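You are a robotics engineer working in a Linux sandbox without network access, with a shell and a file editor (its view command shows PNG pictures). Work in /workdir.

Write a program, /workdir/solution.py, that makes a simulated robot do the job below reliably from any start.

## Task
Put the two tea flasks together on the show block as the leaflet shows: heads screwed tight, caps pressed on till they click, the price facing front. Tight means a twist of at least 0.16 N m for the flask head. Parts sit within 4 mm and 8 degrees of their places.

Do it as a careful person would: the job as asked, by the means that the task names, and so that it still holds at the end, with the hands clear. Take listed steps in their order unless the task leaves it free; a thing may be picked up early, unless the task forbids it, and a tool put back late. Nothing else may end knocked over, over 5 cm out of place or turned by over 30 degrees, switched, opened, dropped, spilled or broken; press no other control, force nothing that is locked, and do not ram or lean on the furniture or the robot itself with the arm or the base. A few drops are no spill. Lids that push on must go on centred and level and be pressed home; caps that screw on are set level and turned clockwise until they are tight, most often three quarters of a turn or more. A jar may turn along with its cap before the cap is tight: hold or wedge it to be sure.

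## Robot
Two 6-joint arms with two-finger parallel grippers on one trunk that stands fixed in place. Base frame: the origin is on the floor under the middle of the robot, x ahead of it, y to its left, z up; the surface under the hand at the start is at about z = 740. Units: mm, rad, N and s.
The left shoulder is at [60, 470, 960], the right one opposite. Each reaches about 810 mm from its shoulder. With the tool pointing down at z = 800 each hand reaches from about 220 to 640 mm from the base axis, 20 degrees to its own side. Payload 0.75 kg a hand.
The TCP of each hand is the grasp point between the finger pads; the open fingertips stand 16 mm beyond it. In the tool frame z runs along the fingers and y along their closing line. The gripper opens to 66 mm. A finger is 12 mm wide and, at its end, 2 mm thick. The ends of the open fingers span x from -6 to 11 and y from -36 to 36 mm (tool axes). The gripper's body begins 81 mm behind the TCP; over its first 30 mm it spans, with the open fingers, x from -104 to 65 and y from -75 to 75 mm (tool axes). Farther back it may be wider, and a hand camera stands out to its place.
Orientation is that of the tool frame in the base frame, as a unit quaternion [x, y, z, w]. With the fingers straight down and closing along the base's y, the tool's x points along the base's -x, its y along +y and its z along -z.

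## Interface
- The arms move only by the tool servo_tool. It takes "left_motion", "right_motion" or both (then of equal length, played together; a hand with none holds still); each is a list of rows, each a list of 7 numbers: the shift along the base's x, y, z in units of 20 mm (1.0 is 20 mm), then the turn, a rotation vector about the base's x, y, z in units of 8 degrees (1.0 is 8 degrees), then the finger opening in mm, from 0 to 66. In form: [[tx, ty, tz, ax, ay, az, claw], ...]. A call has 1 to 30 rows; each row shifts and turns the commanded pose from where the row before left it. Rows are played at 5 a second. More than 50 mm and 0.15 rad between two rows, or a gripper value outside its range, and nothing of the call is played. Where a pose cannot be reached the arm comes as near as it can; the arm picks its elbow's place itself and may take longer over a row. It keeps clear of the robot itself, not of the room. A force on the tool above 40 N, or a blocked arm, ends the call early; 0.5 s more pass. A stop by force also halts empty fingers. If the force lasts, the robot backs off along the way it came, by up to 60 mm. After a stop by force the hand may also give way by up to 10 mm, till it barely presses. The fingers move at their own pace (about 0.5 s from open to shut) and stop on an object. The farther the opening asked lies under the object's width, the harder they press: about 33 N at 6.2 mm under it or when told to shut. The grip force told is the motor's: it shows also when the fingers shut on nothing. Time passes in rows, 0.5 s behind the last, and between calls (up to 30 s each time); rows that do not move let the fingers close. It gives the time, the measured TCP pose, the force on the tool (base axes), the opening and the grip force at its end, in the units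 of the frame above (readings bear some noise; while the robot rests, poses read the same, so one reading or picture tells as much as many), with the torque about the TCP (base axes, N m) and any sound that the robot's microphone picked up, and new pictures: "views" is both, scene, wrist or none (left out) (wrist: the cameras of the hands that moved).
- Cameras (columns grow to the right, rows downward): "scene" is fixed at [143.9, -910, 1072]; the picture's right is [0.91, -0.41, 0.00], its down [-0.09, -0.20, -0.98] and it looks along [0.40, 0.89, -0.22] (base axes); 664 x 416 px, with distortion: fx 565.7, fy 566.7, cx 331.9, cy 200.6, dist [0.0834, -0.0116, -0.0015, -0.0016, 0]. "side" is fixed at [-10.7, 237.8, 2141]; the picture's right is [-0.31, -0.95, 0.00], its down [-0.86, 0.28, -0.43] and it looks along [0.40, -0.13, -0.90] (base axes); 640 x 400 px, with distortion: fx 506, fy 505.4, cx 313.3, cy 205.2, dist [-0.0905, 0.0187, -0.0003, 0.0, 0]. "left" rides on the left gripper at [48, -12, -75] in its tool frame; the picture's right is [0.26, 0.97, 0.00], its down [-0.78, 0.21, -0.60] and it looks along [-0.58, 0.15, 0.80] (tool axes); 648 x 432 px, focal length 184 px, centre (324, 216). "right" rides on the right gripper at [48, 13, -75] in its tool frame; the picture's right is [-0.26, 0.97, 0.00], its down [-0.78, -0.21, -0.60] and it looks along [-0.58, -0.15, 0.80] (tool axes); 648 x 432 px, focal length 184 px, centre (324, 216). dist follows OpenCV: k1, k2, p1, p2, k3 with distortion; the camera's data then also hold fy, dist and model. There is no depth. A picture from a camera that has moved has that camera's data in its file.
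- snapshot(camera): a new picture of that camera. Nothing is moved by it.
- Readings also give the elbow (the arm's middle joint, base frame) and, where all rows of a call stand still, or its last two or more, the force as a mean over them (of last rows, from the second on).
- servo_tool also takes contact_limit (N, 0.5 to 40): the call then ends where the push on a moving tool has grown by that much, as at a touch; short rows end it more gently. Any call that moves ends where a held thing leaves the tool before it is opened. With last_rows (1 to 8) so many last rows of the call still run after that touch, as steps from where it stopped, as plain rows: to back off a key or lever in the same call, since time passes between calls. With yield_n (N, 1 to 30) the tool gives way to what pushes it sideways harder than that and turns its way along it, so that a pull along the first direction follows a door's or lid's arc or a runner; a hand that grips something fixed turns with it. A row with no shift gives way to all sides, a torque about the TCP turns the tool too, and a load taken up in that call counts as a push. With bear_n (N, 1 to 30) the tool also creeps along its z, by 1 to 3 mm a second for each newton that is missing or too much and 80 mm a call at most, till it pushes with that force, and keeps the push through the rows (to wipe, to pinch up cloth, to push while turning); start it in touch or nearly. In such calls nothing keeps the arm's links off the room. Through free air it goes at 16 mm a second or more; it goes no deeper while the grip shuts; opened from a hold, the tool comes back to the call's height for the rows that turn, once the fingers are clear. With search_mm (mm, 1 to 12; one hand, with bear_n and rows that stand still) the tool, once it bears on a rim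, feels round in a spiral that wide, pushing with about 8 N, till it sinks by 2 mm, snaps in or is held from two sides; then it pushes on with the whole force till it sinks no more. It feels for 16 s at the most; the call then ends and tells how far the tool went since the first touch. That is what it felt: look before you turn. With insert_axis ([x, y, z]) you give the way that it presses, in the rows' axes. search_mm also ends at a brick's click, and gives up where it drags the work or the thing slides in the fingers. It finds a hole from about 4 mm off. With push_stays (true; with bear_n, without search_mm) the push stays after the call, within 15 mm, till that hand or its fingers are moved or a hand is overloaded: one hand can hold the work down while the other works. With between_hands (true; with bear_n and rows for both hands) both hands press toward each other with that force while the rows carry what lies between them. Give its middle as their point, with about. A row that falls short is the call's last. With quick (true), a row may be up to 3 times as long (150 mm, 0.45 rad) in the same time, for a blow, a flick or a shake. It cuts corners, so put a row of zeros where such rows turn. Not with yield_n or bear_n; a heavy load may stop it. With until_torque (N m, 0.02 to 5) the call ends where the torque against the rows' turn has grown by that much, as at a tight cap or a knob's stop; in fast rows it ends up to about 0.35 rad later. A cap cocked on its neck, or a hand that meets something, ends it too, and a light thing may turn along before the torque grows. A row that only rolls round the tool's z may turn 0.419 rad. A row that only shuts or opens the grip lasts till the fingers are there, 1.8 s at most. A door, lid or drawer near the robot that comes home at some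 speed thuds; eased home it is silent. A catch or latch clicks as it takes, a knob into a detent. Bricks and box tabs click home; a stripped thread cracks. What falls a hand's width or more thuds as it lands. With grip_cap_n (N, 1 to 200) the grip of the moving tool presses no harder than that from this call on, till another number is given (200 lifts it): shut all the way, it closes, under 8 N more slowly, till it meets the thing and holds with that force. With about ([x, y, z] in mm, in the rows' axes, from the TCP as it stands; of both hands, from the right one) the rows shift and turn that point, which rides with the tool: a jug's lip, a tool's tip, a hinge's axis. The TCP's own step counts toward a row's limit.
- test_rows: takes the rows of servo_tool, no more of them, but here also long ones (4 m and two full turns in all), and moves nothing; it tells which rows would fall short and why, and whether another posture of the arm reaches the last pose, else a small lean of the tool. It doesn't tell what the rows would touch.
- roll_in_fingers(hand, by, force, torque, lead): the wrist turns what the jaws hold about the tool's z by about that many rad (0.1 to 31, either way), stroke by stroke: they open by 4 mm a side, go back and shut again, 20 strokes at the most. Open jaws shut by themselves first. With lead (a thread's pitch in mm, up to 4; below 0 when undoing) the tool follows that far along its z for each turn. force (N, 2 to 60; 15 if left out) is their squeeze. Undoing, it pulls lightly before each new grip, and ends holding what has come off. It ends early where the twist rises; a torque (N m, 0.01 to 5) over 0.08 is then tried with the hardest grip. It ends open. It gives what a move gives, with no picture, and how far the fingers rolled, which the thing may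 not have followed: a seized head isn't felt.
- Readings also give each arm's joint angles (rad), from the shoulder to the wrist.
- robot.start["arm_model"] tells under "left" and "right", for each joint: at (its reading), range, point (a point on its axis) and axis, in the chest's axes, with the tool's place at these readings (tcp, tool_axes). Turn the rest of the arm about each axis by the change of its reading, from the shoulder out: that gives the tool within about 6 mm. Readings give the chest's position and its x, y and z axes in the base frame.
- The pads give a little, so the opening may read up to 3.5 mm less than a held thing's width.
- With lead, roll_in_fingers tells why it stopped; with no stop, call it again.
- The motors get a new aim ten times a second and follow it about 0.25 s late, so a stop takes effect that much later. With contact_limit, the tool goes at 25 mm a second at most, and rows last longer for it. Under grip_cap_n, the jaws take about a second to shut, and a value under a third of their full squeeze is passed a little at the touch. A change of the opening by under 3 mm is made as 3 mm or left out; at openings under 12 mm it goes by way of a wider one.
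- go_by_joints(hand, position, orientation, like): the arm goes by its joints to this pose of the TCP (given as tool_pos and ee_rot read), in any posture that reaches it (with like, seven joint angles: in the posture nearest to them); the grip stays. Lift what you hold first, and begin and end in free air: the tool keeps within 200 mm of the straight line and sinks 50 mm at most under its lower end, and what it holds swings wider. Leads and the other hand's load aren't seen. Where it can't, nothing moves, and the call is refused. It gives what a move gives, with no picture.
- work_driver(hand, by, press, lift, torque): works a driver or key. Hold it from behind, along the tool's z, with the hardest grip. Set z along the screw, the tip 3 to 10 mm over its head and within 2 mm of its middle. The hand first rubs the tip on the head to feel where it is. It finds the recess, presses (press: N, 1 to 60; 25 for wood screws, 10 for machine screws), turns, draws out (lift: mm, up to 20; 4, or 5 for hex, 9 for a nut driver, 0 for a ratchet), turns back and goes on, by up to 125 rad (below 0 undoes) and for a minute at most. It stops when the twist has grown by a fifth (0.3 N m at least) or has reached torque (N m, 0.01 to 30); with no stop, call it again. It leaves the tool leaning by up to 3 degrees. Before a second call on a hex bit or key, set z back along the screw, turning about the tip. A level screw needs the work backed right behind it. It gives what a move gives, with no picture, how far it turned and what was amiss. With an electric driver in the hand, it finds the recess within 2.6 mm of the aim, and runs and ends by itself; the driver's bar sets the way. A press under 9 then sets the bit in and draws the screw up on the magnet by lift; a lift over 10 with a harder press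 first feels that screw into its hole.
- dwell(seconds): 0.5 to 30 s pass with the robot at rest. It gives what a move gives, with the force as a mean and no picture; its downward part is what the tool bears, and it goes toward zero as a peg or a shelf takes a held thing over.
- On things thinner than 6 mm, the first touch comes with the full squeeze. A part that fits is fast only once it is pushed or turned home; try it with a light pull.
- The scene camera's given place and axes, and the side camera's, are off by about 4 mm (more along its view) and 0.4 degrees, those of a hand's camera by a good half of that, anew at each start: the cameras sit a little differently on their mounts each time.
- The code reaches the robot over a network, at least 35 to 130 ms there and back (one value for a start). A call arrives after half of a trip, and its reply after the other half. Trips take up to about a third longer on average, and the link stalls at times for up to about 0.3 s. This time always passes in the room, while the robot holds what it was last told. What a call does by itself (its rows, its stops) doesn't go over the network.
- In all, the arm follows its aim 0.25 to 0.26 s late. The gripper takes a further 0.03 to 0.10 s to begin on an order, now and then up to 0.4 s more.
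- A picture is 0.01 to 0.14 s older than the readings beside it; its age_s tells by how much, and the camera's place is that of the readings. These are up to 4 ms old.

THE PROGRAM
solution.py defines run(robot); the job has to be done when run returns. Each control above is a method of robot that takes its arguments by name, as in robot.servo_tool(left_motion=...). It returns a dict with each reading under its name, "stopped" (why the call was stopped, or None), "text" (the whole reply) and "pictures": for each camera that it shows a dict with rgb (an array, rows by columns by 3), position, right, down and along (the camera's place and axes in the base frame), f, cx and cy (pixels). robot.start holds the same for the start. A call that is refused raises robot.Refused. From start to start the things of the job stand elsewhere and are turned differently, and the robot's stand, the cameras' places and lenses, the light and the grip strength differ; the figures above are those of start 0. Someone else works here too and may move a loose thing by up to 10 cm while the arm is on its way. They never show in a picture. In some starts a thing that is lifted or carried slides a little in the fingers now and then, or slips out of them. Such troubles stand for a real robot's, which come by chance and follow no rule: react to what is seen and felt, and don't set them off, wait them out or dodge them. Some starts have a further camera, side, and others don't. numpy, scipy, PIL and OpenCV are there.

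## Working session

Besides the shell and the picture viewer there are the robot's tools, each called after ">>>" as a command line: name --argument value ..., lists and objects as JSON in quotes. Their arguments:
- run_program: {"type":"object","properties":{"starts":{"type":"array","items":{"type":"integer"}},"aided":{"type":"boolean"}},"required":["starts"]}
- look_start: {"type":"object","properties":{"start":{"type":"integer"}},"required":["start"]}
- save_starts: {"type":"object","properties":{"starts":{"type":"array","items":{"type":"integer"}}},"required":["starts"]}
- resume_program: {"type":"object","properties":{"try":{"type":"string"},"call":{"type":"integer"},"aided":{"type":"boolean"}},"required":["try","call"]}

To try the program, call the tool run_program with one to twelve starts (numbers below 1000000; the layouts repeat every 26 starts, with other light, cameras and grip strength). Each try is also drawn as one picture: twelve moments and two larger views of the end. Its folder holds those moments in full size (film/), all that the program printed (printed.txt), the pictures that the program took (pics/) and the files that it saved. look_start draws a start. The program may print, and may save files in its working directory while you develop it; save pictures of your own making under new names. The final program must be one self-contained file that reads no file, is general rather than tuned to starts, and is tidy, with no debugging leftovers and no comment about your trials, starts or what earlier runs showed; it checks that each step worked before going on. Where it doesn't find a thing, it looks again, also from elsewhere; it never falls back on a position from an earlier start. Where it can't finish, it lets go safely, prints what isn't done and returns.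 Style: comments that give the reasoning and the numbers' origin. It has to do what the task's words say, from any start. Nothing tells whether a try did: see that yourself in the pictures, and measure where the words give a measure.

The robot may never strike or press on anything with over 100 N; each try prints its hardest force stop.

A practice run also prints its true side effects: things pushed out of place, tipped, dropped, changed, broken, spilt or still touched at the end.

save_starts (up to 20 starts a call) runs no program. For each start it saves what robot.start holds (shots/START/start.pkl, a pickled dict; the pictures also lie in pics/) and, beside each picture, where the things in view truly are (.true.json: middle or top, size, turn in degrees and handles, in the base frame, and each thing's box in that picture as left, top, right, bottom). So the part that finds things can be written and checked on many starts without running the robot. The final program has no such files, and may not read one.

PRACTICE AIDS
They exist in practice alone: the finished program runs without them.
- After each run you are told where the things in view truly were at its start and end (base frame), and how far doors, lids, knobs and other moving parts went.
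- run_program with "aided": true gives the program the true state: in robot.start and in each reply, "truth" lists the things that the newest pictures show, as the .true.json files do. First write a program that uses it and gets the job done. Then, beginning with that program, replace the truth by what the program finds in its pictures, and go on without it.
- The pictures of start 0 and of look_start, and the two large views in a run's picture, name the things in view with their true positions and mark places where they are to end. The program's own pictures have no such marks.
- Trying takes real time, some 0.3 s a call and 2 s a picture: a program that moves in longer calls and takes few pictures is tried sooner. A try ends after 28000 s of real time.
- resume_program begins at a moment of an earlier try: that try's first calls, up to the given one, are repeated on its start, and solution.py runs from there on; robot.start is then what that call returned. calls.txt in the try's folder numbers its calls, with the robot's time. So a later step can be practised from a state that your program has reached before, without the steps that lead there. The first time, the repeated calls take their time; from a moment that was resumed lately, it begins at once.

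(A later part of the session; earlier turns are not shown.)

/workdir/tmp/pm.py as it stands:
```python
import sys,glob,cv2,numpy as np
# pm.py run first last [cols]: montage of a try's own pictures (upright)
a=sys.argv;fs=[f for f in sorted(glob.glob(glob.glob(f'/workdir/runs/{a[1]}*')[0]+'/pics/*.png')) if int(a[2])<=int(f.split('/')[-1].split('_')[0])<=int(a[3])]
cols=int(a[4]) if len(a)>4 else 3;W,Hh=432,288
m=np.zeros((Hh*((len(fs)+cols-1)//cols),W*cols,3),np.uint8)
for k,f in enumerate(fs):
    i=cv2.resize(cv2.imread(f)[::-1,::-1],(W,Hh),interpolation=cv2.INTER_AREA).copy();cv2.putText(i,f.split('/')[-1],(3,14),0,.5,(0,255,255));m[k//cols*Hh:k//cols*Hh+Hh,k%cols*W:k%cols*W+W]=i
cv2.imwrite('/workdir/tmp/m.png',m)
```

>>> run_program --starts '[324,325,326,327,328,329,330,331,332,333,334,335]'

```text
start 324: the program ran to its end; ended at 1387 s after 771 calls; force stops 0; side effects: none; picture: runs/048_start324/film.png
truly, at the start (base frame, mm): flask boot middle [407.0, 43.0, 761.0], turned 134.0 degrees; tea flask middle [643.0, 150.0, 813.0], turned -90.0 degrees; tea strainer middle [535.0, 336.0, 773.0], turned -173.0 degrees; carry ring middle [484.0, 125.0, 759.0], turned 0.0 degrees; flask boot middle [441.0, -142.0, 761.0], turned 18.0 degrees; tea flask middle [643.0, -250.0, 813.0], turned -90.0 degrees; tea strainer middle [714.0, -376.0, 773.0], turned 149.0 degrees; carry ring middle [484.0, -225.0, 759.0], turned 0.0 degrees; price sign middle [428.0, -50.0, 772.0], turned -90.0 degrees; flask head middle [643.0, 330.0, 766.0], turned -90.0 degrees; spout cap middle [473.0, 320.0, 757.0], turned -90.0 degrees; flask head middle [625.0, -396.0, 766.0], turned -44.0 degrees; spout cap middle [473.0, -420.0, 757.0], turned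 -90.0 degrees; blue kit board middle [553.0, -50.0, 750.0], turned -90.0 degrees; show block middle [576.0, -50.0, 760.0], turned -90.0 degrees
truly, at the end (base frame, mm): flask boot middle [592.0, 9.0, 773.0], turned 40.0 degrees; tea flask middle [593.0, 8.0, 829.0], turned -103.0 degrees; tea strainer middle [592.0, 9.0, 877.0], turned 154.0 degrees; carry ring middle [592.0, 19.0, 879.0], turned 91.0 degrees; flask boot middle [590.0, -111.0, 773.0], turned -97.0 degrees; tea flask middle [590.0, -111.0, 829.0], turned -78.0 degrees; tea strainer middle [590.0, -112.0, 877.0], turned 170.0 degrees; carry ring middle [590.0, -121.0, 879.0], turned -89.0 degrees; price sign middle [533.0, -50.0, 784.0], turned -90.0 degrees; flask head middle [593.0, 8.0, 902.0], turned 51.0 degrees; spout cap middle [593.0, 8.0, 918.0], turned -111.0 degrees; flask head middle [590.0, -111.0, 902.0], turned 166.0 degrees; spout cap middle [590.0, -111.0, 918.0], turned -71.0 degrees; grey tub middle [418.0, -725.0, 760.0], turned -90.0 degrees; blue kit board middle [553.0, -50.0, 750.0], turned -90.0 degrees; show block middle [575.0, -50.0, 760.0], turned -90.0 degrees
Done: both flasks and the price sign stand on the show block.

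start 325: the program ran to its end; ended at 1259 s after 728 calls; force stops 0; side effects: none; picture: runs/048_start325/film.png
truly, at the start (base frame, mm): flask boot middle [384.0, 105.0, 761.0], turned -1.0 degrees; tea flask middle [643.0, 150.0, 813.0], turned -90.0 degrees; tea strainer middle [669.0, 242.0, 773.0], turned 73.0 degrees; carry ring middle [484.0, 125.0, 759.0], turned 0.0 degrees; flask boot middle [499.0, -322.0, 761.0], turned -176.0 degrees; tea flask middle [661.0, -247.0, 813.0], turned -113.0 degrees; tea strainer middle [719.0, -471.0, 773.0], turned -121.0 degrees; carry ring middle [484.0, -225.0, 759.0], turned 0.0 degrees; price sign middle [428.0, -50.0, 772.0], turned -90.0 degrees; flask head middle [636.0, 315.0, 766.0], turned -173.0 degrees; spout cap middle [473.0, 320.0, 757.0], turned -90.0 degrees; flask head middle [643.0, -430.0, 766.0], turned -90.0 degrees; spout cap middle [486.0, -414.0, 757.0], turned -118.0 degrees; blue kit board middle [553.0, -50.0, 750.0], turned -90.0 degrees; show block middle [576.0, -50.0, 760.0], turned -90.0 degrees
truly, at the end (base frame, mm): flask boot middle [591.0, 8.0, 773.0], turned -133.0 degrees; tea flask middle [592.0, 8.0, 829.0], turned -13.0 degrees; tea strainer middle [592.0, 7.0, 877.0], turned 84.0 degrees; carry ring middle [592.0, 19.0, 879.0], turned 90.0 degrees; flask boot middle [591.0, -112.0, 773.0], turned 99.0 degrees; tea flask middle [590.0, -113.0, 829.0], turned -93.0 degrees; tea strainer middle [590.0, -113.0, 877.0], turned -82.0 degrees; carry ring middle [590.0, -124.0, 879.0], turned -90.0 degrees; price sign middle [531.0, -52.0, 784.0], turned -91.0 degrees; flask head middle [592.0, 8.0, 902.0], turned 74.0 degrees; spout cap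 middle [592.0, 8.0, 918.0], turned -110.0 degrees; flask head middle [590.0, -113.0, 902.0], turned 129.0 degrees; spout cap middle [590.0, -113.0, 918.0], turned -90.0 degrees; grey tub middle [418.0, -725.0, 760.0], turned -90.0 degrees; security tag middle [248.0, -740.0, 750.0], turned -110.0 degrees; blue kit board middle [553.0, -50.0, 750.0], turned -90.0 degrees
Done: both flasks and the price sign stand on the show block.

start 326: the program ran to its end; ended at 1464 s after 792 calls; force stops 0; side effects: none; picture: runs/048_start326/film.png
truly, at the start (base frame, mm): flask boot middle [385.0, 361.0, 761.0], turned 179.0 degrees; tea flask middle [654.0, 269.0, 813.0], turned 8.0 degrees; tea strainer middle [523.0, 475.0, 773.0], turned 0.0 degrees; carry ring middle [484.0, 225.0, 759.0], turned 0.0 degrees; flask boot middle [389.0, -112.0, 761.0], turned -44.0 degrees; tea flask middle [643.0, -150.0, 813.0], turned -90.0 degrees; tea strainer middle [612.0, -220.0, 773.0], turned -125.0 degrees; carry ring middle [484.0, -125.0, 759.0], turned 0.0 degrees; price sign middle [428.0, 50.0, 772.0], turned -90.0 degrees; flask head middle [658.0, 408.0, 766.0], turned -46.0 degrees; spout cap middle [473.0, 420.0, 757.0], turned -90.0 degrees; flask head middle [643.0, -330.0, 766.0], turned -90.0 degrees; spout cap middle [473.0, -320.0, 757.0], turned -90.0 degrees; blue kit board middle [553.0, 50.0, 750.0], turned -90.0 degrees; show block middle [576.0, 50.0, 760.0], turned -90.0 degrees
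truly, at the end (base frame, mm): flask boot middle [591.0, 109.0, 773.0], turned 30.0 degrees; tea flask middle [591.0, 109.0, 829.0], turned 2.0 degrees; tea strainer middle [591.0, 110.0, 877.0], turned -41.0 degrees; carry ring middle [591.0, 121.0, 879.0], turned 91.0 degrees; flask boot middle [592.0, -12.0, 773.0], turned -164.0 degrees; tea flask middle [592.0, -13.0, 829.0], turned -91.0 degrees; tea strainer middle [592.0, -13.0, 877.0], turned 155.0 degrees; carry ring middle [592.0, -24.0, 879.0], turned -90.0 degrees; price sign middle [531.0, 49.0, 784.0], turned -90.0 degrees; flask head middle [591.0, 109.0, 902.0], turned 118.0 degrees; spout cap middle [591.0, 109.0, 918.0], turned -110.0 degrees; flask head middle [592.0, -13.0, 902.0], turned 68.0 degrees; spout cap middle [592.0, -13.0, 918.0], turned -110.0 degrees; grey tub middle [418.0, -625.0, 760.0], turned -90.0 degrees; security tag middle [248.0, -640.0, 750.0], turned -110.0 degrees; blue kit board middle [553.0, 50.0, 750.0], turned -90.0 degrees
Trying again: the right arm stopped: stopped in row 6 (right hand): the held thing left the tool; the commanded pose is now the measured one.
Trying again: the right boot is not in the fingers.
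Done: both flasks and the price sign stand on the show block.

start 327: the program ran to its end; ended at 1409 s after 812 calls; force stops 0; side effects: none; picture: runs/048_start327/film.png
truly, at the start (base frame, mm): flask boot middle [444.0, 360.0, 761.0], turned 4.0 degrees; tea flask middle [693.0, 150.0, 813.0], turned -90.0 degrees; tea strainer middle [626.0, 322.0, 773.0], turned 117.0 degrees; carry ring middle [534.0, 125.0, 759.0], turned 0.0 degrees; flask boot middle [412.0, -293.0, 758.0], turned 178.0 degrees; tea flask middle [693.0, -250.0, 813.0], turned -90.0 degrees; tea strainer middle [599.0, -307.0, 773.0], turned 94.0 degrees; carry ring middle [534.0, -225.0, 759.0], turned 0.0 degrees; price sign middle [478.0, -50.0, 772.0], turned -90.0 degrees; flask head middle [693.0, 330.0, 766.0], turned -90.0 degrees; spout cap middle [523.0, 320.0, 757.0], turned -90.0 degrees; flask head middle [693.0, -430.0, 766.0], turned -90.0 degrees; spout cap middle [529.0, -438.0, 757.0], turned 54.0 degrees; blue kit board middle [603.0, -50.0, 750.0], turned -90.0 degrees; show block middle [625.0, -50.0, 760.0], turned -90.0 degrees
truly, at the end (base frame, mm): flask boot middle [642.0, 10.0, 773.0], turned -121.0 degrees; tea flask middle [643.0, 10.0, 829.0], turned 26.0 degrees; tea strainer middle [642.0, 10.0, 877.0], turned 95.0 degrees; carry ring middle [641.0, 21.0, 879.0], turned 92.0 degrees; flask boot middle [641.0, -111.0, 773.0], turned 106.0 degrees; tea flask middle [641.0, -112.0, 829.0], turned -132.0 degrees; tea strainer middle [641.0, -112.0, 877.0], turned -166.0 degrees; carry ring middle [640.0, -123.0, 879.0], turned -92.0 degrees; price sign middle [583.0, -50.0, 784.0], turned -90.0 degrees; flask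 head middle [643.0, 10.0, 902.0], turned 117.0 degrees; spout cap middle [643.0, 10.0, 918.0], turned -118.0 degrees; flask head middle [641.0, -112.0, 902.0], turned 120.0 degrees; spout cap middle [641.0, -112.0, 918.0], turned 94.0 degrees; grey tub middle [468.0, -725.0, 760.0], turned -90.0 degrees; security tag middle [298.0, -740.0, 750.0], turned -110.0 degrees; blue kit board middle [603.0, -50.0, 750.0], turned -90.0 degrees
Done: both flasks and the price sign stand on the show block.

start 328: the program ran to its end; ended at 1246 s after 700 calls; force stops 0; side effects: none; picture: runs/048_start328/film.png
truly, at the start (base frame, mm): flask boot middle [367.0, 103.0, 758.0], turned -112.0 degrees; tea flask middle [643.0, 150.0, 813.0], turned -90.0 degrees; tea strainer middle [709.0, 229.0, 773.0], turned 74.0 degrees; carry ring middle [484.0, 125.0, 759.0], turned 0.0 degrees; flask boot middle [302.0, -120.0, 753.0], turned 152.0 degrees; tea flask middle [643.0, -250.0, 813.0], turned -90.0 degrees; tea strainer middle [551.0, -381.0, 773.0], turned 90.0 degrees; carry ring middle [484.0, -225.0, 759.0], turned 0.0 degrees; price sign middle [428.0, -50.0, 772.0], turned -90.0 degrees; flask head middle [643.0, 330.0, 766.0], turned -90.0 degrees; spout cap middle [466.0, 340.0, 757.0], turned -38.0 degrees; flask head middle [649.0, -397.0, 766.0], turned 40.0 degrees; spout cap middle [473.0, -420.0, 757.0], turned -90.0 degrees; blue kit board middle [553.0, -50.0, 750.0], turned -90.0 degrees; show block middle [576.0, -50.0, 760.0], turned -90.0 degrees
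truly, at the end (base frame, mm): flask boot middle [591.0, 10.0, 773.0], turned -44.0 degrees; tea flask middle [591.0, 10.0, 829.0], turned -38.0 degrees; tea strainer middle [590.0, 10.0, 877.0], turned 61.0 degrees; carry ring middle [591.0, 21.0, 879.0], turned 90.0 degrees; flask boot middle [591.0, -111.0, 773.0], turned 43.0 degrees; tea flask middle [590.0, -112.0, 829.0], turned -77.0 degrees; tea strainer middle [591.0, -112.0, 877.0], turned 111.0 degrees; carry ring middle [591.0, -122.0, 879.0], turned -88.0 degrees; price sign middle [533.0, -50.0, 784.0], turned -90.0 degrees; flask head middle [591.0, 10.0, 902.0], turned 22.0 degrees; spout cap middle [591.0, 10.0, 918.0], turned -51.0 degrees; flask head middle [590.0, -112.0, 902.0], turned -103.0 degrees; spout cap middle [590.0, -112.0, 918.0], turned -72.0 degrees; grey tub middle [418.0, -725.0, 760.0], turned -90.0 degrees; security tag middle [248.0, -740.0, 750.0], turned -110.0 degrees; blue kit board middle [553.0, -50.0, 750.0], turned -90.0 degrees
Done: both flasks and the price sign stand on the show block.

start 329: the program ran to its end; ended at 1291 s after 725 calls; force stops 0; side effects: none; picture: runs/048_start329/film.png
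truly, at the start (base frame, mm): flask boot middle [377.0, 197.0, 760.0], turned -55.0 degrees; tea flask middle [643.0, 250.0, 813.0], turned -90.0 degrees; tea strainer middle [571.0, 464.0, 773.0], turned 80.0 degrees; carry ring middle [484.0, 225.0, 759.0], turned 0.0 degrees; flask boot middle [385.0, -365.0, 761.0], turned 153.0 degrees; tea flask middle [643.0, -150.0, 813.0], turned -90.0 degrees; tea strainer middle [717.0, -365.0, 773.0], turned 39.0 degrees; carry ring middle [484.0, -125.0, 759.0], turned 0.0 degrees; price sign middle [428.0, 50.0, 772.0], turned -90.0 degrees; flask head middle [649.0, 379.0, 766.0], turned -128.0 degrees; spout cap middle [458.0, 405.0, 757.0], turned -14.0 degrees; flask head middle [643.0, -330.0, 766.0], turned -90.0 degrees; spout cap middle [473.0, -320.0, 757.0], turned -90.0 degrees; blue kit board middle [553.0, 50.0, 750.0], turned -90.0 degrees; show block middle [575.0, 50.0, 760.0], turned -90.0 degrees
truly, at the end (base frame, mm): flask boot middle [591.0, 110.0, 773.0], turned -84.0 degrees; tea flask middle [591.0, 110.0, 829.0], turned -89.0 degrees; tea strainer middle [591.0, 110.0, 877.0], turned 47.0 degrees; carry ring middle [591.0, 120.0, 879.0], turned 90.0 degrees; flask boot middle [591.0, -9.0, 773.0], turned 101.0 degrees; tea flask middle [591.0, -8.0, 829.0], turned -79.0 degrees; tea strainer middle [591.0, -7.0, 877.0], turned 56.0 degrees; carry ring middle [591.0, -20.0, 879.0], turned -88.0 degrees; price sign middle [533.0, 50.0, 784.0], turned -90.0 degrees; flask head middle [591.0, 110.0, 902.0], turned 41.0 degrees; spout cap middle [591.0, 110.0, 918.0], turned -35.0 degrees; flask head middle [591.0, -8.0, 902.0], turned 60.0 degrees; spout cap middle [591.0, -8.0, 918.0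], turned -68.0 degrees; grey tub middle [418.0, -625.0, 760.0], turned -90.0 degrees; security tag middle [248.0, -640.0, 750.0], turned -110.0 degrees; blue kit board middle [553.0, 50.0, 750.0], turned -90.0 degrees
Trying again: the right arm stopped: stopped in row 6 (right hand): the held thing left the tool; the commanded pose is now the measured one.
Done: both flasks and the price sign stand on the show block.

start 330: the program ran to its end; ended at 1339 s after 766 calls; force stops 0; side effects: none; picture: runs/048_start330/film.png
truly, at the start (base frame, mm): flask boot middle [413.0, 237.0, 761.0], turned -1.0 degrees; tea flask middle [660.0, 159.0, 813.0], turned -122.0 degrees; tea strainer middle [715.0, 312.0, 773.0], turned -159.0 degrees; carry ring middle [484.0, 125.0, 759.0], turned 0.0 degrees; flask boot middle [307.0, -142.0, 753.0], turned 72.0 degrees; tea flask middle [660.0, -245.0, 813.0], turned -168.0 degrees; tea strainer middle [714.0, -452.0, 773.0], turned 167.0 degrees; carry ring middle [484.0, -225.0, 759.0], turned 0.0 degrees; price sign middle [428.0, -50.0, 772.0], turned -90.0 degrees; flask head middle [643.0, 330.0, 766.0], turned -90.0 degrees; spout cap middle [473.0, 320.0, 757.0], turned -90.0 degrees; flask head middle [643.0, -430.0, 766.0], turned -90.0 degrees; spout cap middle [473.0, -420.0, 757.0], turned -90.0 degrees; blue kit board middle [553.0, -50.0, 750.0], turned -90.0 degrees; show block middle [576.0, -50.0, 760.0], turned -90.0 degrees
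truly, at the end (base frame, mm): flask boot middle [592.0, 9.0, 773.0], turned -137.0 degrees; tea flask middle [592.0, 9.0, 829.0], turned -133.0 degrees; tea strainer middle [593.0, 9.0, 877.0], turned 177.0 degrees; carry ring middle [593.0, 20.0, 879.0], turned 90.0 degrees; flask boot middle [591.0, -112.0, 773.0], turned -96.0 degrees; tea flask middle [591.0, -112.0, 829.0], turned -156.0 degrees; tea strainer middle [591.0, -112.0, 877.0], turned -152.0 degrees; carry ring middle [591.0, -123.0, 879.0], turned -90.0 degrees; price sign middle [533.0, -50.0, 784.0], turned -90.0 degrees; flask head middle [592.0, 9.0, 902.0], turned 142.0 degrees; spout cap middle [592.0, 9.0, 918.0], turned -110.0 degrees; flask head middle [591.0, -112.0, 902.0], turned 132.0 degrees; spout cap middle [591.0, -112.0, 918.0], turned -61.0 degrees; grey tub middle [418.0, -725.0, 760.0], turned -90.0 degrees; security tag middle [248.0, -740.0, 750.0], turned -110.0 degrees; blue kit board middle [553.0, -50.0, 750.0], turned -90.0 degrees
Done: both flasks and the price sign stand on the show block.

start 331: the program ran to its end; ended at 1131 s after 671 calls; force stops 0; side effects: none; picture: runs/048_start331/film.png
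truly, at the start (base frame, mm): flask boot middle [369.0, 202.0, 758.0], turned -36.0 degrees; tea flask middle [643.0, 200.0, 813.0], turned -90.0 degrees; tea strainer middle [574.0, 233.0, 773.0], turned 148.0 degrees; carry ring middle [484.0, 175.0, 759.0], turned 0.0 degrees; flask boot middle [418.0, -96.0, 761.0], turned -11.0 degrees; tea flask middle [643.0, -200.0, 813.0], turned -90.0 degrees; tea strainer middle [530.0, -253.0, 773.0], turned 101.0 degrees; carry ring middle [484.0, -175.0, 759.0], turned 0.0 degrees; price sign middle [428.0, 0.0, 772.0], turned -90.0 degrees; flask head middle [661.0, 374.0, 766.0], turned -146.0 degrees; spout cap middle [473.0, 370.0, 757.0], turned -90.0 degrees; flask head middle [628.0, -345.0, 766.0], turned -20.0 degrees; spout cap middle [473.0, -322.0, 757.0], turned 54.0 degrees; blue kit board middle [553.0, 0.0, 750.0], turned -90.0 degrees; show block middle [575.0, 0.0, 760.0], turned -90.0 degrees
truly, at the end (base frame, mm): flask boot middle [591.0, 59.0, 773.0], turned 132.0 degrees; tea flask middle [592.0, 60.0, 829.0], turned -97.0 degrees; tea strainer middle [592.0, 60.0, 877.0], turned 160.0 degrees; carry ring middle [592.0, 71.0, 879.0], turned 91.0 degrees; flask boot middle [589.0, -61.0, 773.0], turned -160.0 degrees; tea flask middle [589.0, -62.0, 829.0], turned -63.0 degrees; tea strainer middle [589.0, -63.0, 877.0], turned 152.0 degrees; carry ring middle [588.0, -73.0, 879.0], turned -91.0 degrees; price sign middle [531.0, 0.0, 784.0], turned -90.0 degrees; flask head middle [592.0, 60.0, 902.0], turned 39.0 degrees; spout cap middle [592.0, 60.0, 918.0], turned -118.0 degrees; flask head middle [589.0, -62.0, 902.0], turned -134.0 degrees; spout cap middle [589.0, -62.0, 918.0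], turned 74.0 degrees; grey tub middle [418.0, -675.0, 760.0], turned -90.0 degrees; blue kit board middle [553.0, 0.0, 750.0], turned -90.0 degrees; show block middle [574.0, 0.0, 760.0], turned -90.0 degrees
Done: both flasks and the price sign stand on the show block.

start 332: the program ran to its end; ended at 1401 s after 797 calls; force stops 0; side effects: none; picture: runs/048_start332/film.png
truly, at the start (base frame, mm): flask boot middle [442.0, 81.0, 761.0], turned 101.0 degrees; tea flask middle [683.0, 166.0, 813.0], turned -49.0 degrees; tea strainer middle [607.0, 218.0, 773.0], turned -173.0 degrees; carry ring middle [534.0, 125.0, 759.0], turned 0.0 degrees; flask boot middle [445.0, -469.0, 761.0], turned 89.0 degrees; tea flask middle [693.0, -250.0, 813.0], turned -90.0 degrees; tea strainer middle [583.0, -416.0, 773.0], turned 75.0 degrees; carry ring middle [534.0, -225.0, 759.0], turned 0.0 degrees; price sign middle [478.0, -50.0, 772.0], turned -90.0 degrees; flask head middle [685.0, 366.0, 766.0], turned 22.0 degrees; spout cap middle [538.0, 350.0, 757.0], turned 144.0 degrees; flask head middle [676.0, -446.0, 766.0], turned -111.0 degrees; spout cap middle [523.0, -420.0, 757.0], turned -90.0 degrees; blue kit board middle [603.0, -50.0, 750.0], turned -90.0 degrees; show block middle [626.0, -50.0, 760.0], turned -90.0 degrees
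truly, at the end (base frame, mm): flask boot middle [641.0, 9.0, 773.0], turned -48.0 degrees; tea flask middle [640.0, 9.0, 829.0], turned 16.0 degrees; tea strainer middle [640.0, 10.0, 877.0], turned -177.0 degrees; carry ring middle [640.0, 21.0, 879.0], turned 91.0 degrees; flask boot middle [641.0, -111.0, 773.0], turned -31.0 degrees; tea flask middle [641.0, -111.0, 829.0], turned -77.0 degrees; tea strainer middle [641.0, -112.0, 877.0], turned 10.0 degrees; carry ring middle [642.0, -122.0, 879.0], turned -90.0 degrees; price sign middle [582.0, -50.0, 784.0], turned -90.0 degrees; flask head middle [640.0, 9.0, 902.0], turned -161.0 degrees; spout cap middle [640.0, 9.0, 918.0], turned 153.0 degrees; flask head middle [641.0, -111.0, 902.0], turned 123.0 degrees; spout cap middle [641.0, -111.0, 918.0], turned -78.0 degrees; grey tub middle [468.0, -725.0, 760.0], turned -90.0 degrees; security tag middle [298.0, -740.0, 750.0], turned -110.0 degrees; blue kit board middle [603.0, -50.0, 750.0], turned -90.0 degrees
Done: both flasks and the price sign stand on the show block.

start 333: the program ran to its end; ended at 1259 s after 700 calls; force stops 0; side effects: none; picture: runs/048_start333/film.png
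truly, at the start (base frame, mm): flask boot middle [390.0, 398.0, 761.0], turned -1.0 degrees; tea flask middle [643.0, 200.0, 813.0], turned -90.0 degrees; tea strainer middle [603.0, 312.0, 773.0], turned 55.0 degrees; carry ring middle [484.0, 175.0, 759.0], turned 0.0 degrees; flask boot middle [386.0, -218.0, 761.0], turned 152.0 degrees; tea flask middle [643.0, -200.0, 813.0], turned -90.0 degrees; tea strainer middle [535.0, -483.0, 758.0], turned -174.0 degrees; carry ring middle [484.0, -175.0, 759.0], turned 0.0 degrees; price sign middle [428.0, 0.0, 772.0], turned -90.0 degrees; flask head middle [643.0, 380.0, 766.0], turned -90.0 degrees; spout cap middle [473.0, 370.0, 757.0], turned -90.0 degrees; flask head middle [643.0, -380.0, 766.0], turned -90.0 degrees; spout cap middle [487.0, -383.0, 757.0], turned -179.0 degrees; blue kit board middle [553.0, 0.0, 750.0], turned -90.0 degrees; show block middle [575.0, 0.0, 760.0], turned -90.0 degrees
truly, at the end (base frame, mm): flask boot middle [590.0, 60.0, 773.0], turned 131.0 degrees; tea flask middle [590.0, 60.0, 829.0], turned -101.0 degrees; tea strainer middle [589.0, 61.0, 877.0], turned 55.0 degrees; carry ring middle [589.0, 72.0, 879.0], turned 90.0 degrees; flask boot middle [590.0, -61.0, 773.0], turned 74.0 degrees; tea flask middle [589.0, -62.0, 829.0], turned -83.0 degrees; tea strainer middle [590.0, -62.0, 877.0], turned -95.0 degrees; carry ring middle [590.0, -72.0, 879.0], turned -88.0 degrees; price sign middle [532.0, 0.0, 784.0], turned -90.0 degrees; flask head middle [590.0, 60.0, 902.0], turned 39.0 degrees; spout cap middle [590.0, 60.0, 918.0], turned -118.0 degrees; flask head middle [589.0, -62.0, 902.0], turned 113.0 degrees; spout cap middle [589.0, -62.0, 918.0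], turned -150.0 degrees; grey tub middle [418.0, -675.0, 760.0], turned -90.0 degrees; blue kit board middle [553.0, 0.0, 750.0], turned -90.0 degrees; show block middle [575.0, 0.0, 760.0], turned -90.0 degrees
Done: both flasks and the price sign stand on the show block.

start 334: the program ran to its end; ended at 1273 s after 720 calls; force stops 0; side effects: none; picture: runs/048_start334/film.png
truly, at the start (base frame, mm): flask boot middle [375.0, 334.0, 759.0], turned -60.0 degrees; tea flask middle [643.0, 250.0, 813.0], turned -90.0 degrees; tea strainer middle [778.0, 350.0, 758.0], turned -84.0 degrees; carry ring middle [484.0, 225.0, 759.0], turned 0.0 degrees; flask boot middle [379.0, -138.0, 760.0], turned 175.0 degrees; tea flask middle [633.0, -150.0, 813.0], turned 82.0 degrees; tea strainer middle [717.0, -256.0, 773.0], turned -70.0 degrees; carry ring middle [484.0, -125.0, 759.0], turned 0.0 degrees; price sign middle [428.0, 50.0, 772.0], turned -90.0 degrees; flask head middle [660.0, 418.0, 766.0], turned -95.0 degrees; spout cap middle [473.0, 420.0, 757.0], turned -90.0 degrees; flask head middle [634.0, -340.0, 766.0], turned -33.0 degrees; spout cap middle [473.0, -320.0, 757.0], turned -90.0 degrees; blue kit board middle [553.0, 50.0, 750.0], turned -90.0 degrees; show block middle [575.0, 50.0, 760.0], turned -90.0 degrees
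truly, at the end (base frame, mm): flask boot middle [592.0, 111.0, 773.0], turned 144.0 degrees; tea flask middle [592.0, 110.0, 829.0], turned -101.0 degrees; tea strainer middle [592.0, 109.0, 877.0], turned -77.0 degrees; carry ring middle [592.0, 120.0, 879.0], turned 91.0 degrees; flask boot middle [592.0, -9.0, 773.0], turned -66.0 degrees; tea flask middle [591.0, -9.0, 829.0], turned 93.0 degrees; tea strainer middle [592.0, -9.0, 877.0], turned -49.0 degrees; carry ring middle [592.0, -20.0, 879.0], turned -88.0 degrees; price sign middle [531.0, 51.0, 784.0], turned -90.0 degrees; flask head middle [592.0, 110.0, 902.0], turned 78.0 degrees; spout cap middle [592.0, 110.0, 918.0], turned -108.0 degrees; flask head middle [591.0, -9.0, 902.0], turned -100.0 degrees; spout cap middle [591.0, -9.0, 918.0], turned -70.0 degrees; grey tub middle [418.0, -625.0, 760.0], turned -90.0 degrees; security tag middle [248.0, -640.0, 750.0], turned -110.0 degrees; blue kit board middle [553.0, 50.0, 750.0], turned -90.0 degrees
Done: both flasks and the price sign stand on the show block.

start 335: the program ran to its end; ended at 1221 s after 698 calls; force stops 0; side effects: none; picture: runs/048_start335/film.png
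truly, at the start (base frame, mm): flask boot middle [377.0, 193.0, 760.0], turned 128.0 degrees; tea flask middle [643.0, 150.0, 813.0], turned -90.0 degrees; tea strainer middle [722.0, 327.0, 773.0], turned 172.0 degrees; carry ring middle [484.0, 125.0, 759.0], turned 0.0 degrees; flask boot middle [509.0, -326.0, 761.0], turned 125.0 degrees; tea flask middle [643.0, -250.0, 813.0], turned -90.0 degrees; tea strainer middle [532.0, -427.0, 773.0], turned -115.0 degrees; carry ring middle [484.0, -225.0, 759.0], turned 0.0 degrees; price sign middle [428.0, -50.0, 772.0], turned -90.0 degrees; flask head middle [643.0, 330.0, 766.0], turned -90.0 degrees; spout cap middle [464.0, 330.0, 757.0], turned 75.0 degrees; flask head middle [631.0, -396.0, 766.0], turned 95.0 degrees; spout cap middle [473.0, -420.0, 757.0], turned -90.0 degrees; blue kit board middle [553.0, -50.0, 750.0], turned -90.0 degrees; show block middle [576.0, -50.0, 760.0], turned -90.0 degrees
truly, at the end (base frame, mm): flask boot middle [593.0, 9.0, 773.0], turned -160.0 degrees; tea flask middle [594.0, 9.0, 829.0], turned -99.0 degrees; tea strainer middle [594.0, 8.0, 877.0], turned 163.0 degrees; carry ring middle [593.0, 20.0, 879.0], turned 90.0 degrees; flask boot middle [591.0, -110.0, 773.0], turned 41.0 degrees; tea flask middle [591.0, -110.0, 829.0], turned -78.0 degrees; tea strainer middle [591.0, -109.0, 877.0], turned -82.0 degrees; carry ring middle [591.0, -120.0, 879.0], turned -91.0 degrees; price sign middle [532.0, -51.0, 784.0], turned -90.0 degrees; flask head middle [594.0, 9.0, 902.0], turned 144.0 degrees; spout cap middle [594.0, 9.0, 918.0], turned 57.0 degrees; flask head middle [591.0, -110.0, 902.0], turned -53.0 degrees; spout cap middle [591.0, -110.0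, 918.0], turned -71.0 degrees; grey tub middle [418.0, -725.0, 760.0], turned -90.0 degrees; security tag middle [248.0, -740.0, 750.0], turned -110.0 degrees; blue kit board middle [553.0, -50.0, 750.0], turned -90.0 degrees
Done: both flasks and the price sign stand on the show block.
```

```bash
cd /workdir; cmp solution.py tmp/final_048.py && cmp solution.py runs/048_start329/solution.py && echo "final file = tested file"; python3 tmp/pm.py 048_start329 60 112 5; cp tmp/m.png tmp/m1.png; python3 tmp/pm.py 048_start326 60 125 5; cp tmp/m.png tmp/m2.png
```

```text
final file = tested file
```

View /workdir/runs/048_start329/film.png

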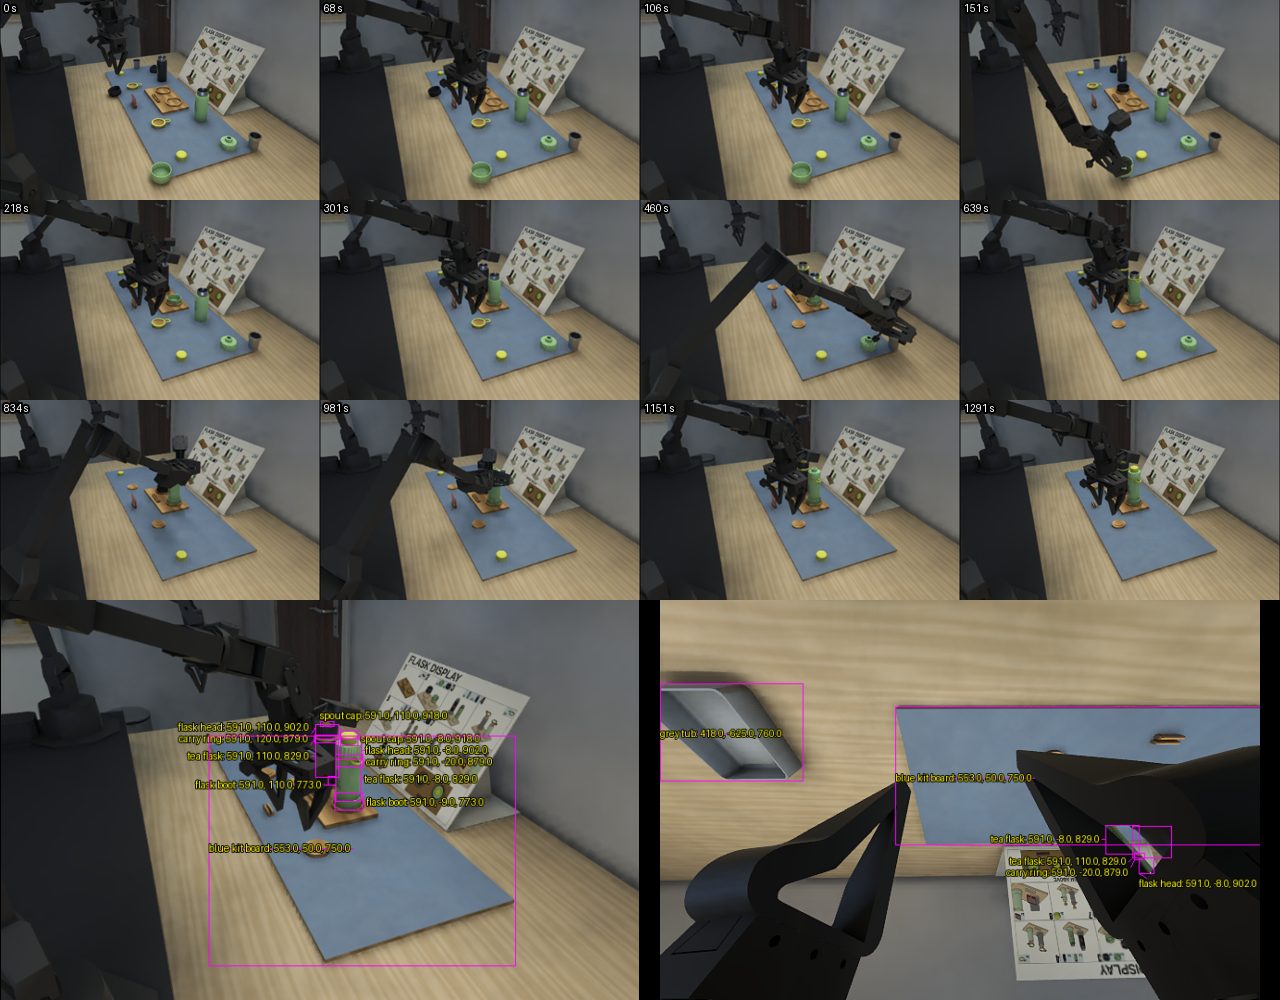

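View /workdir/tmp/m1.png

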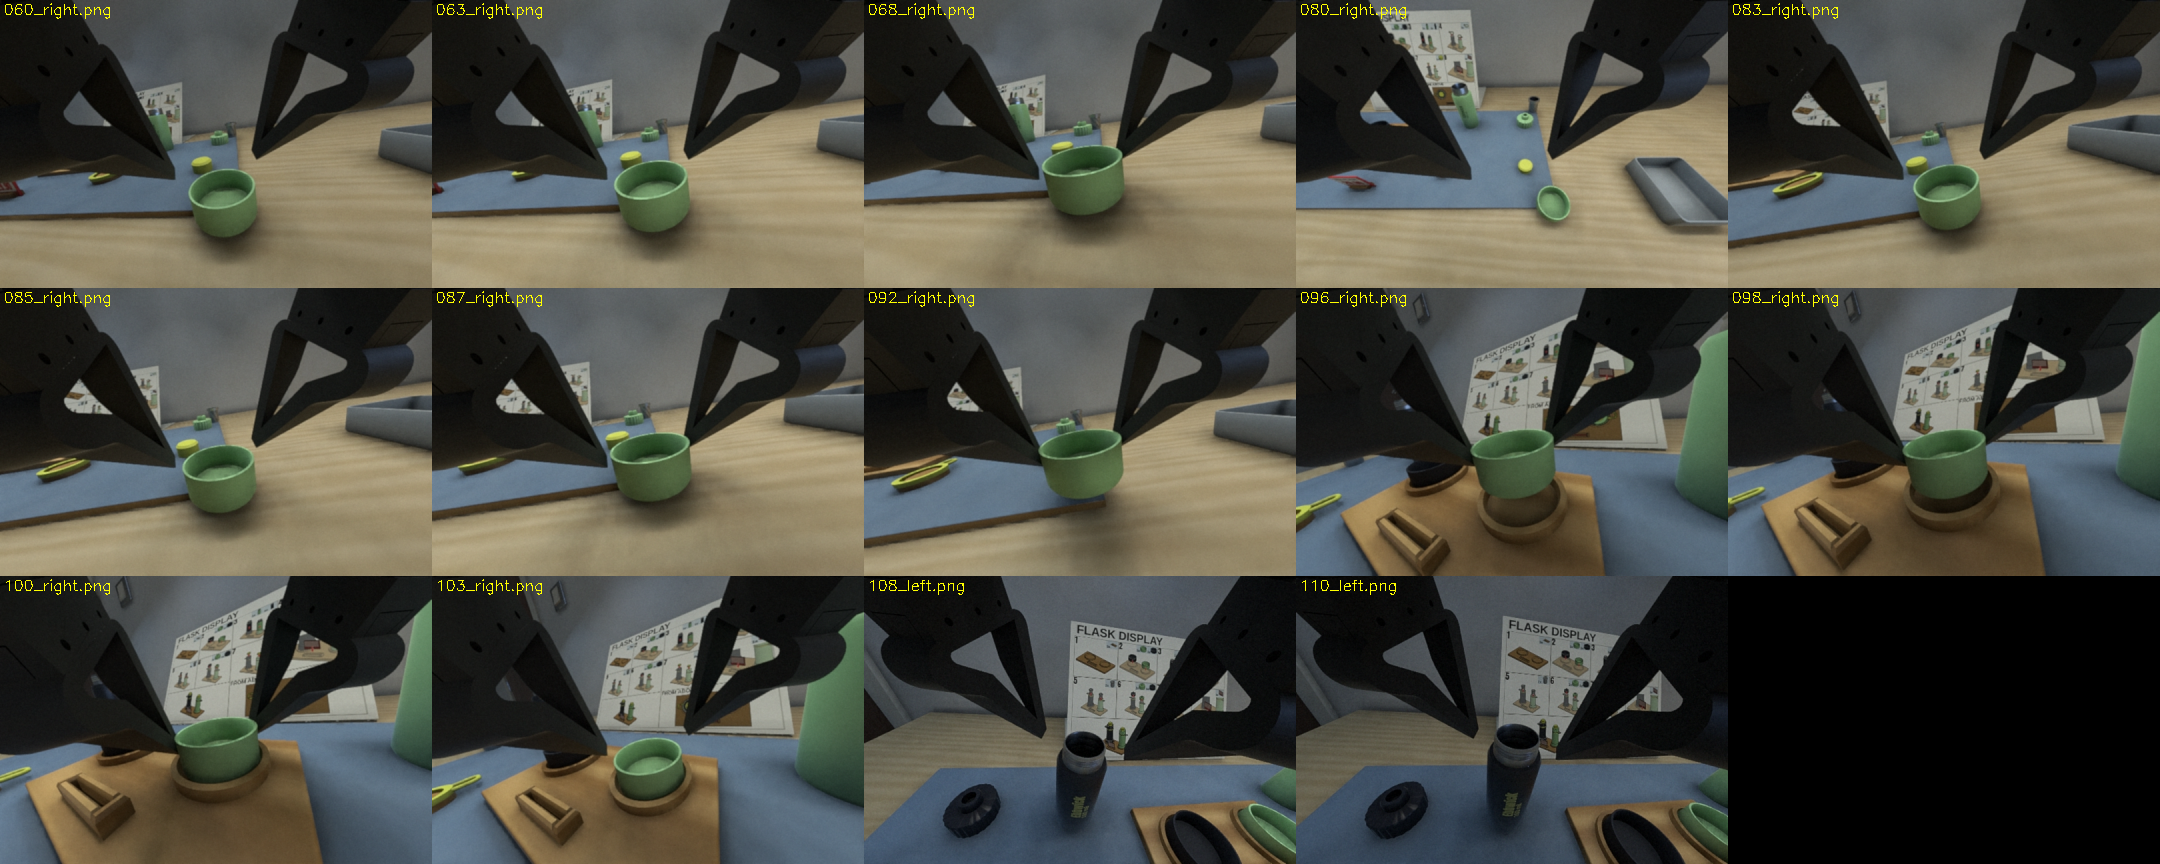

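View /workdir/tmp/m2.png

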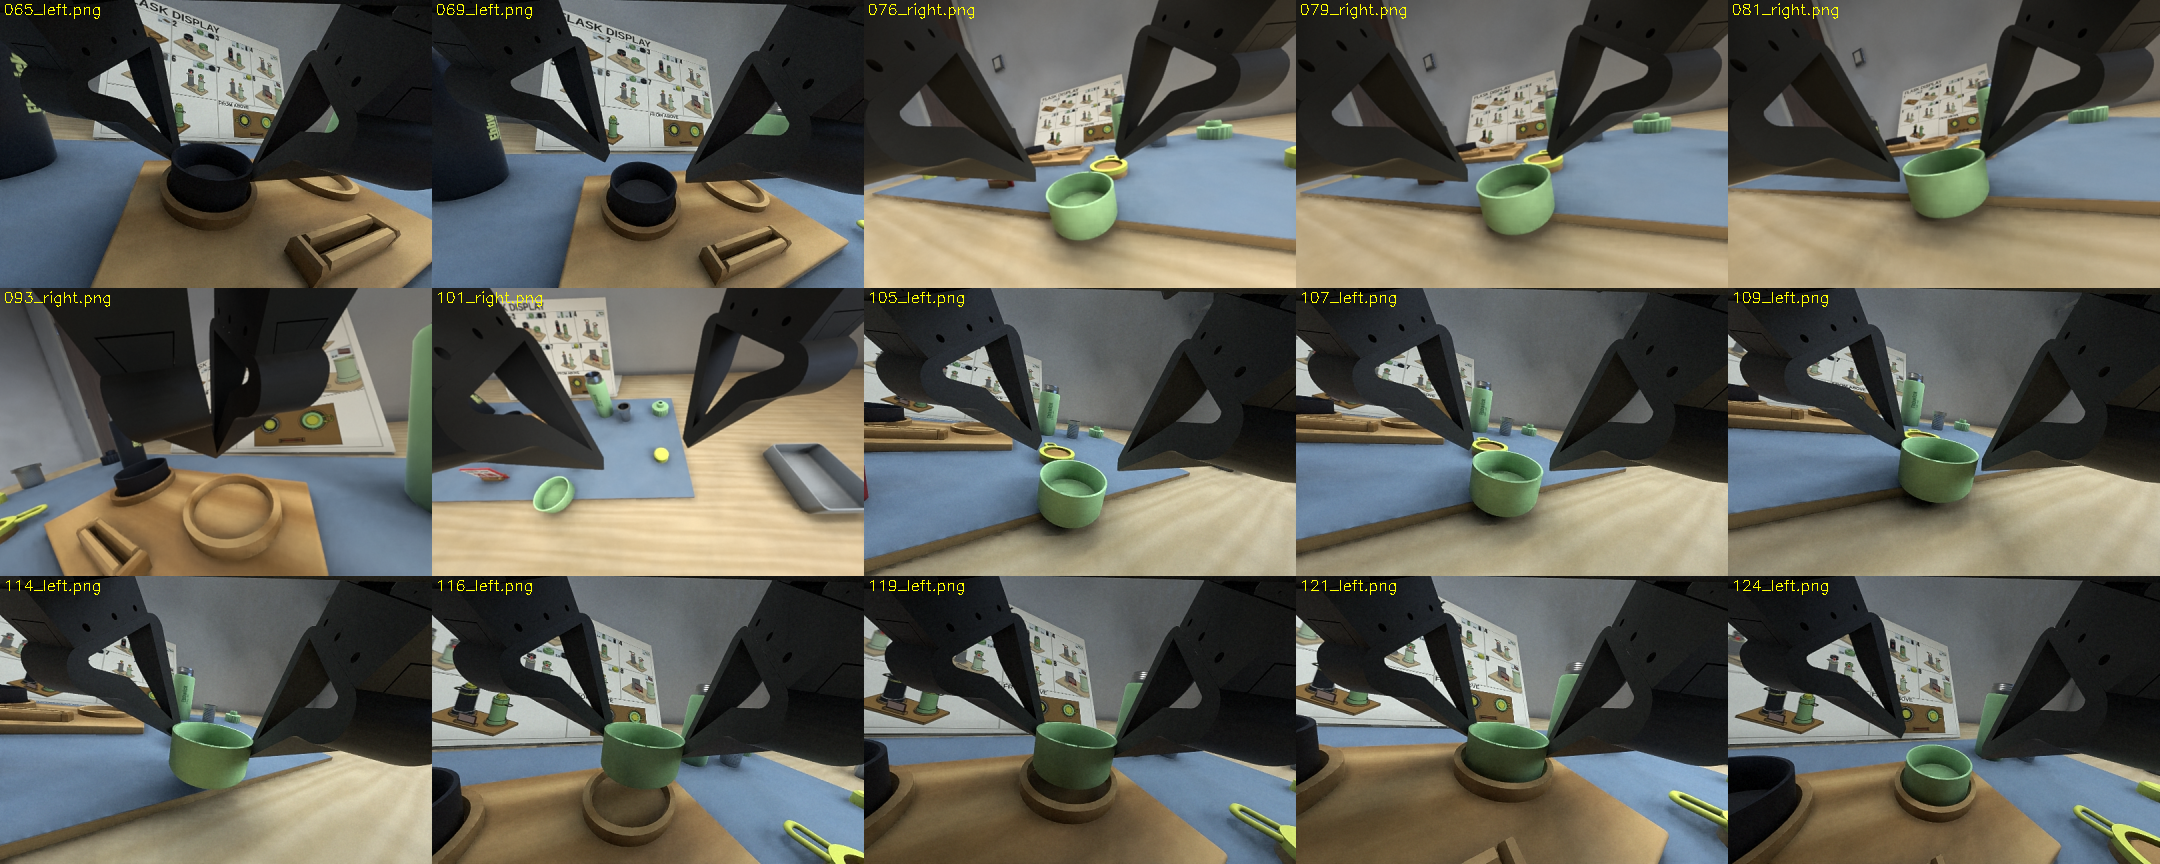

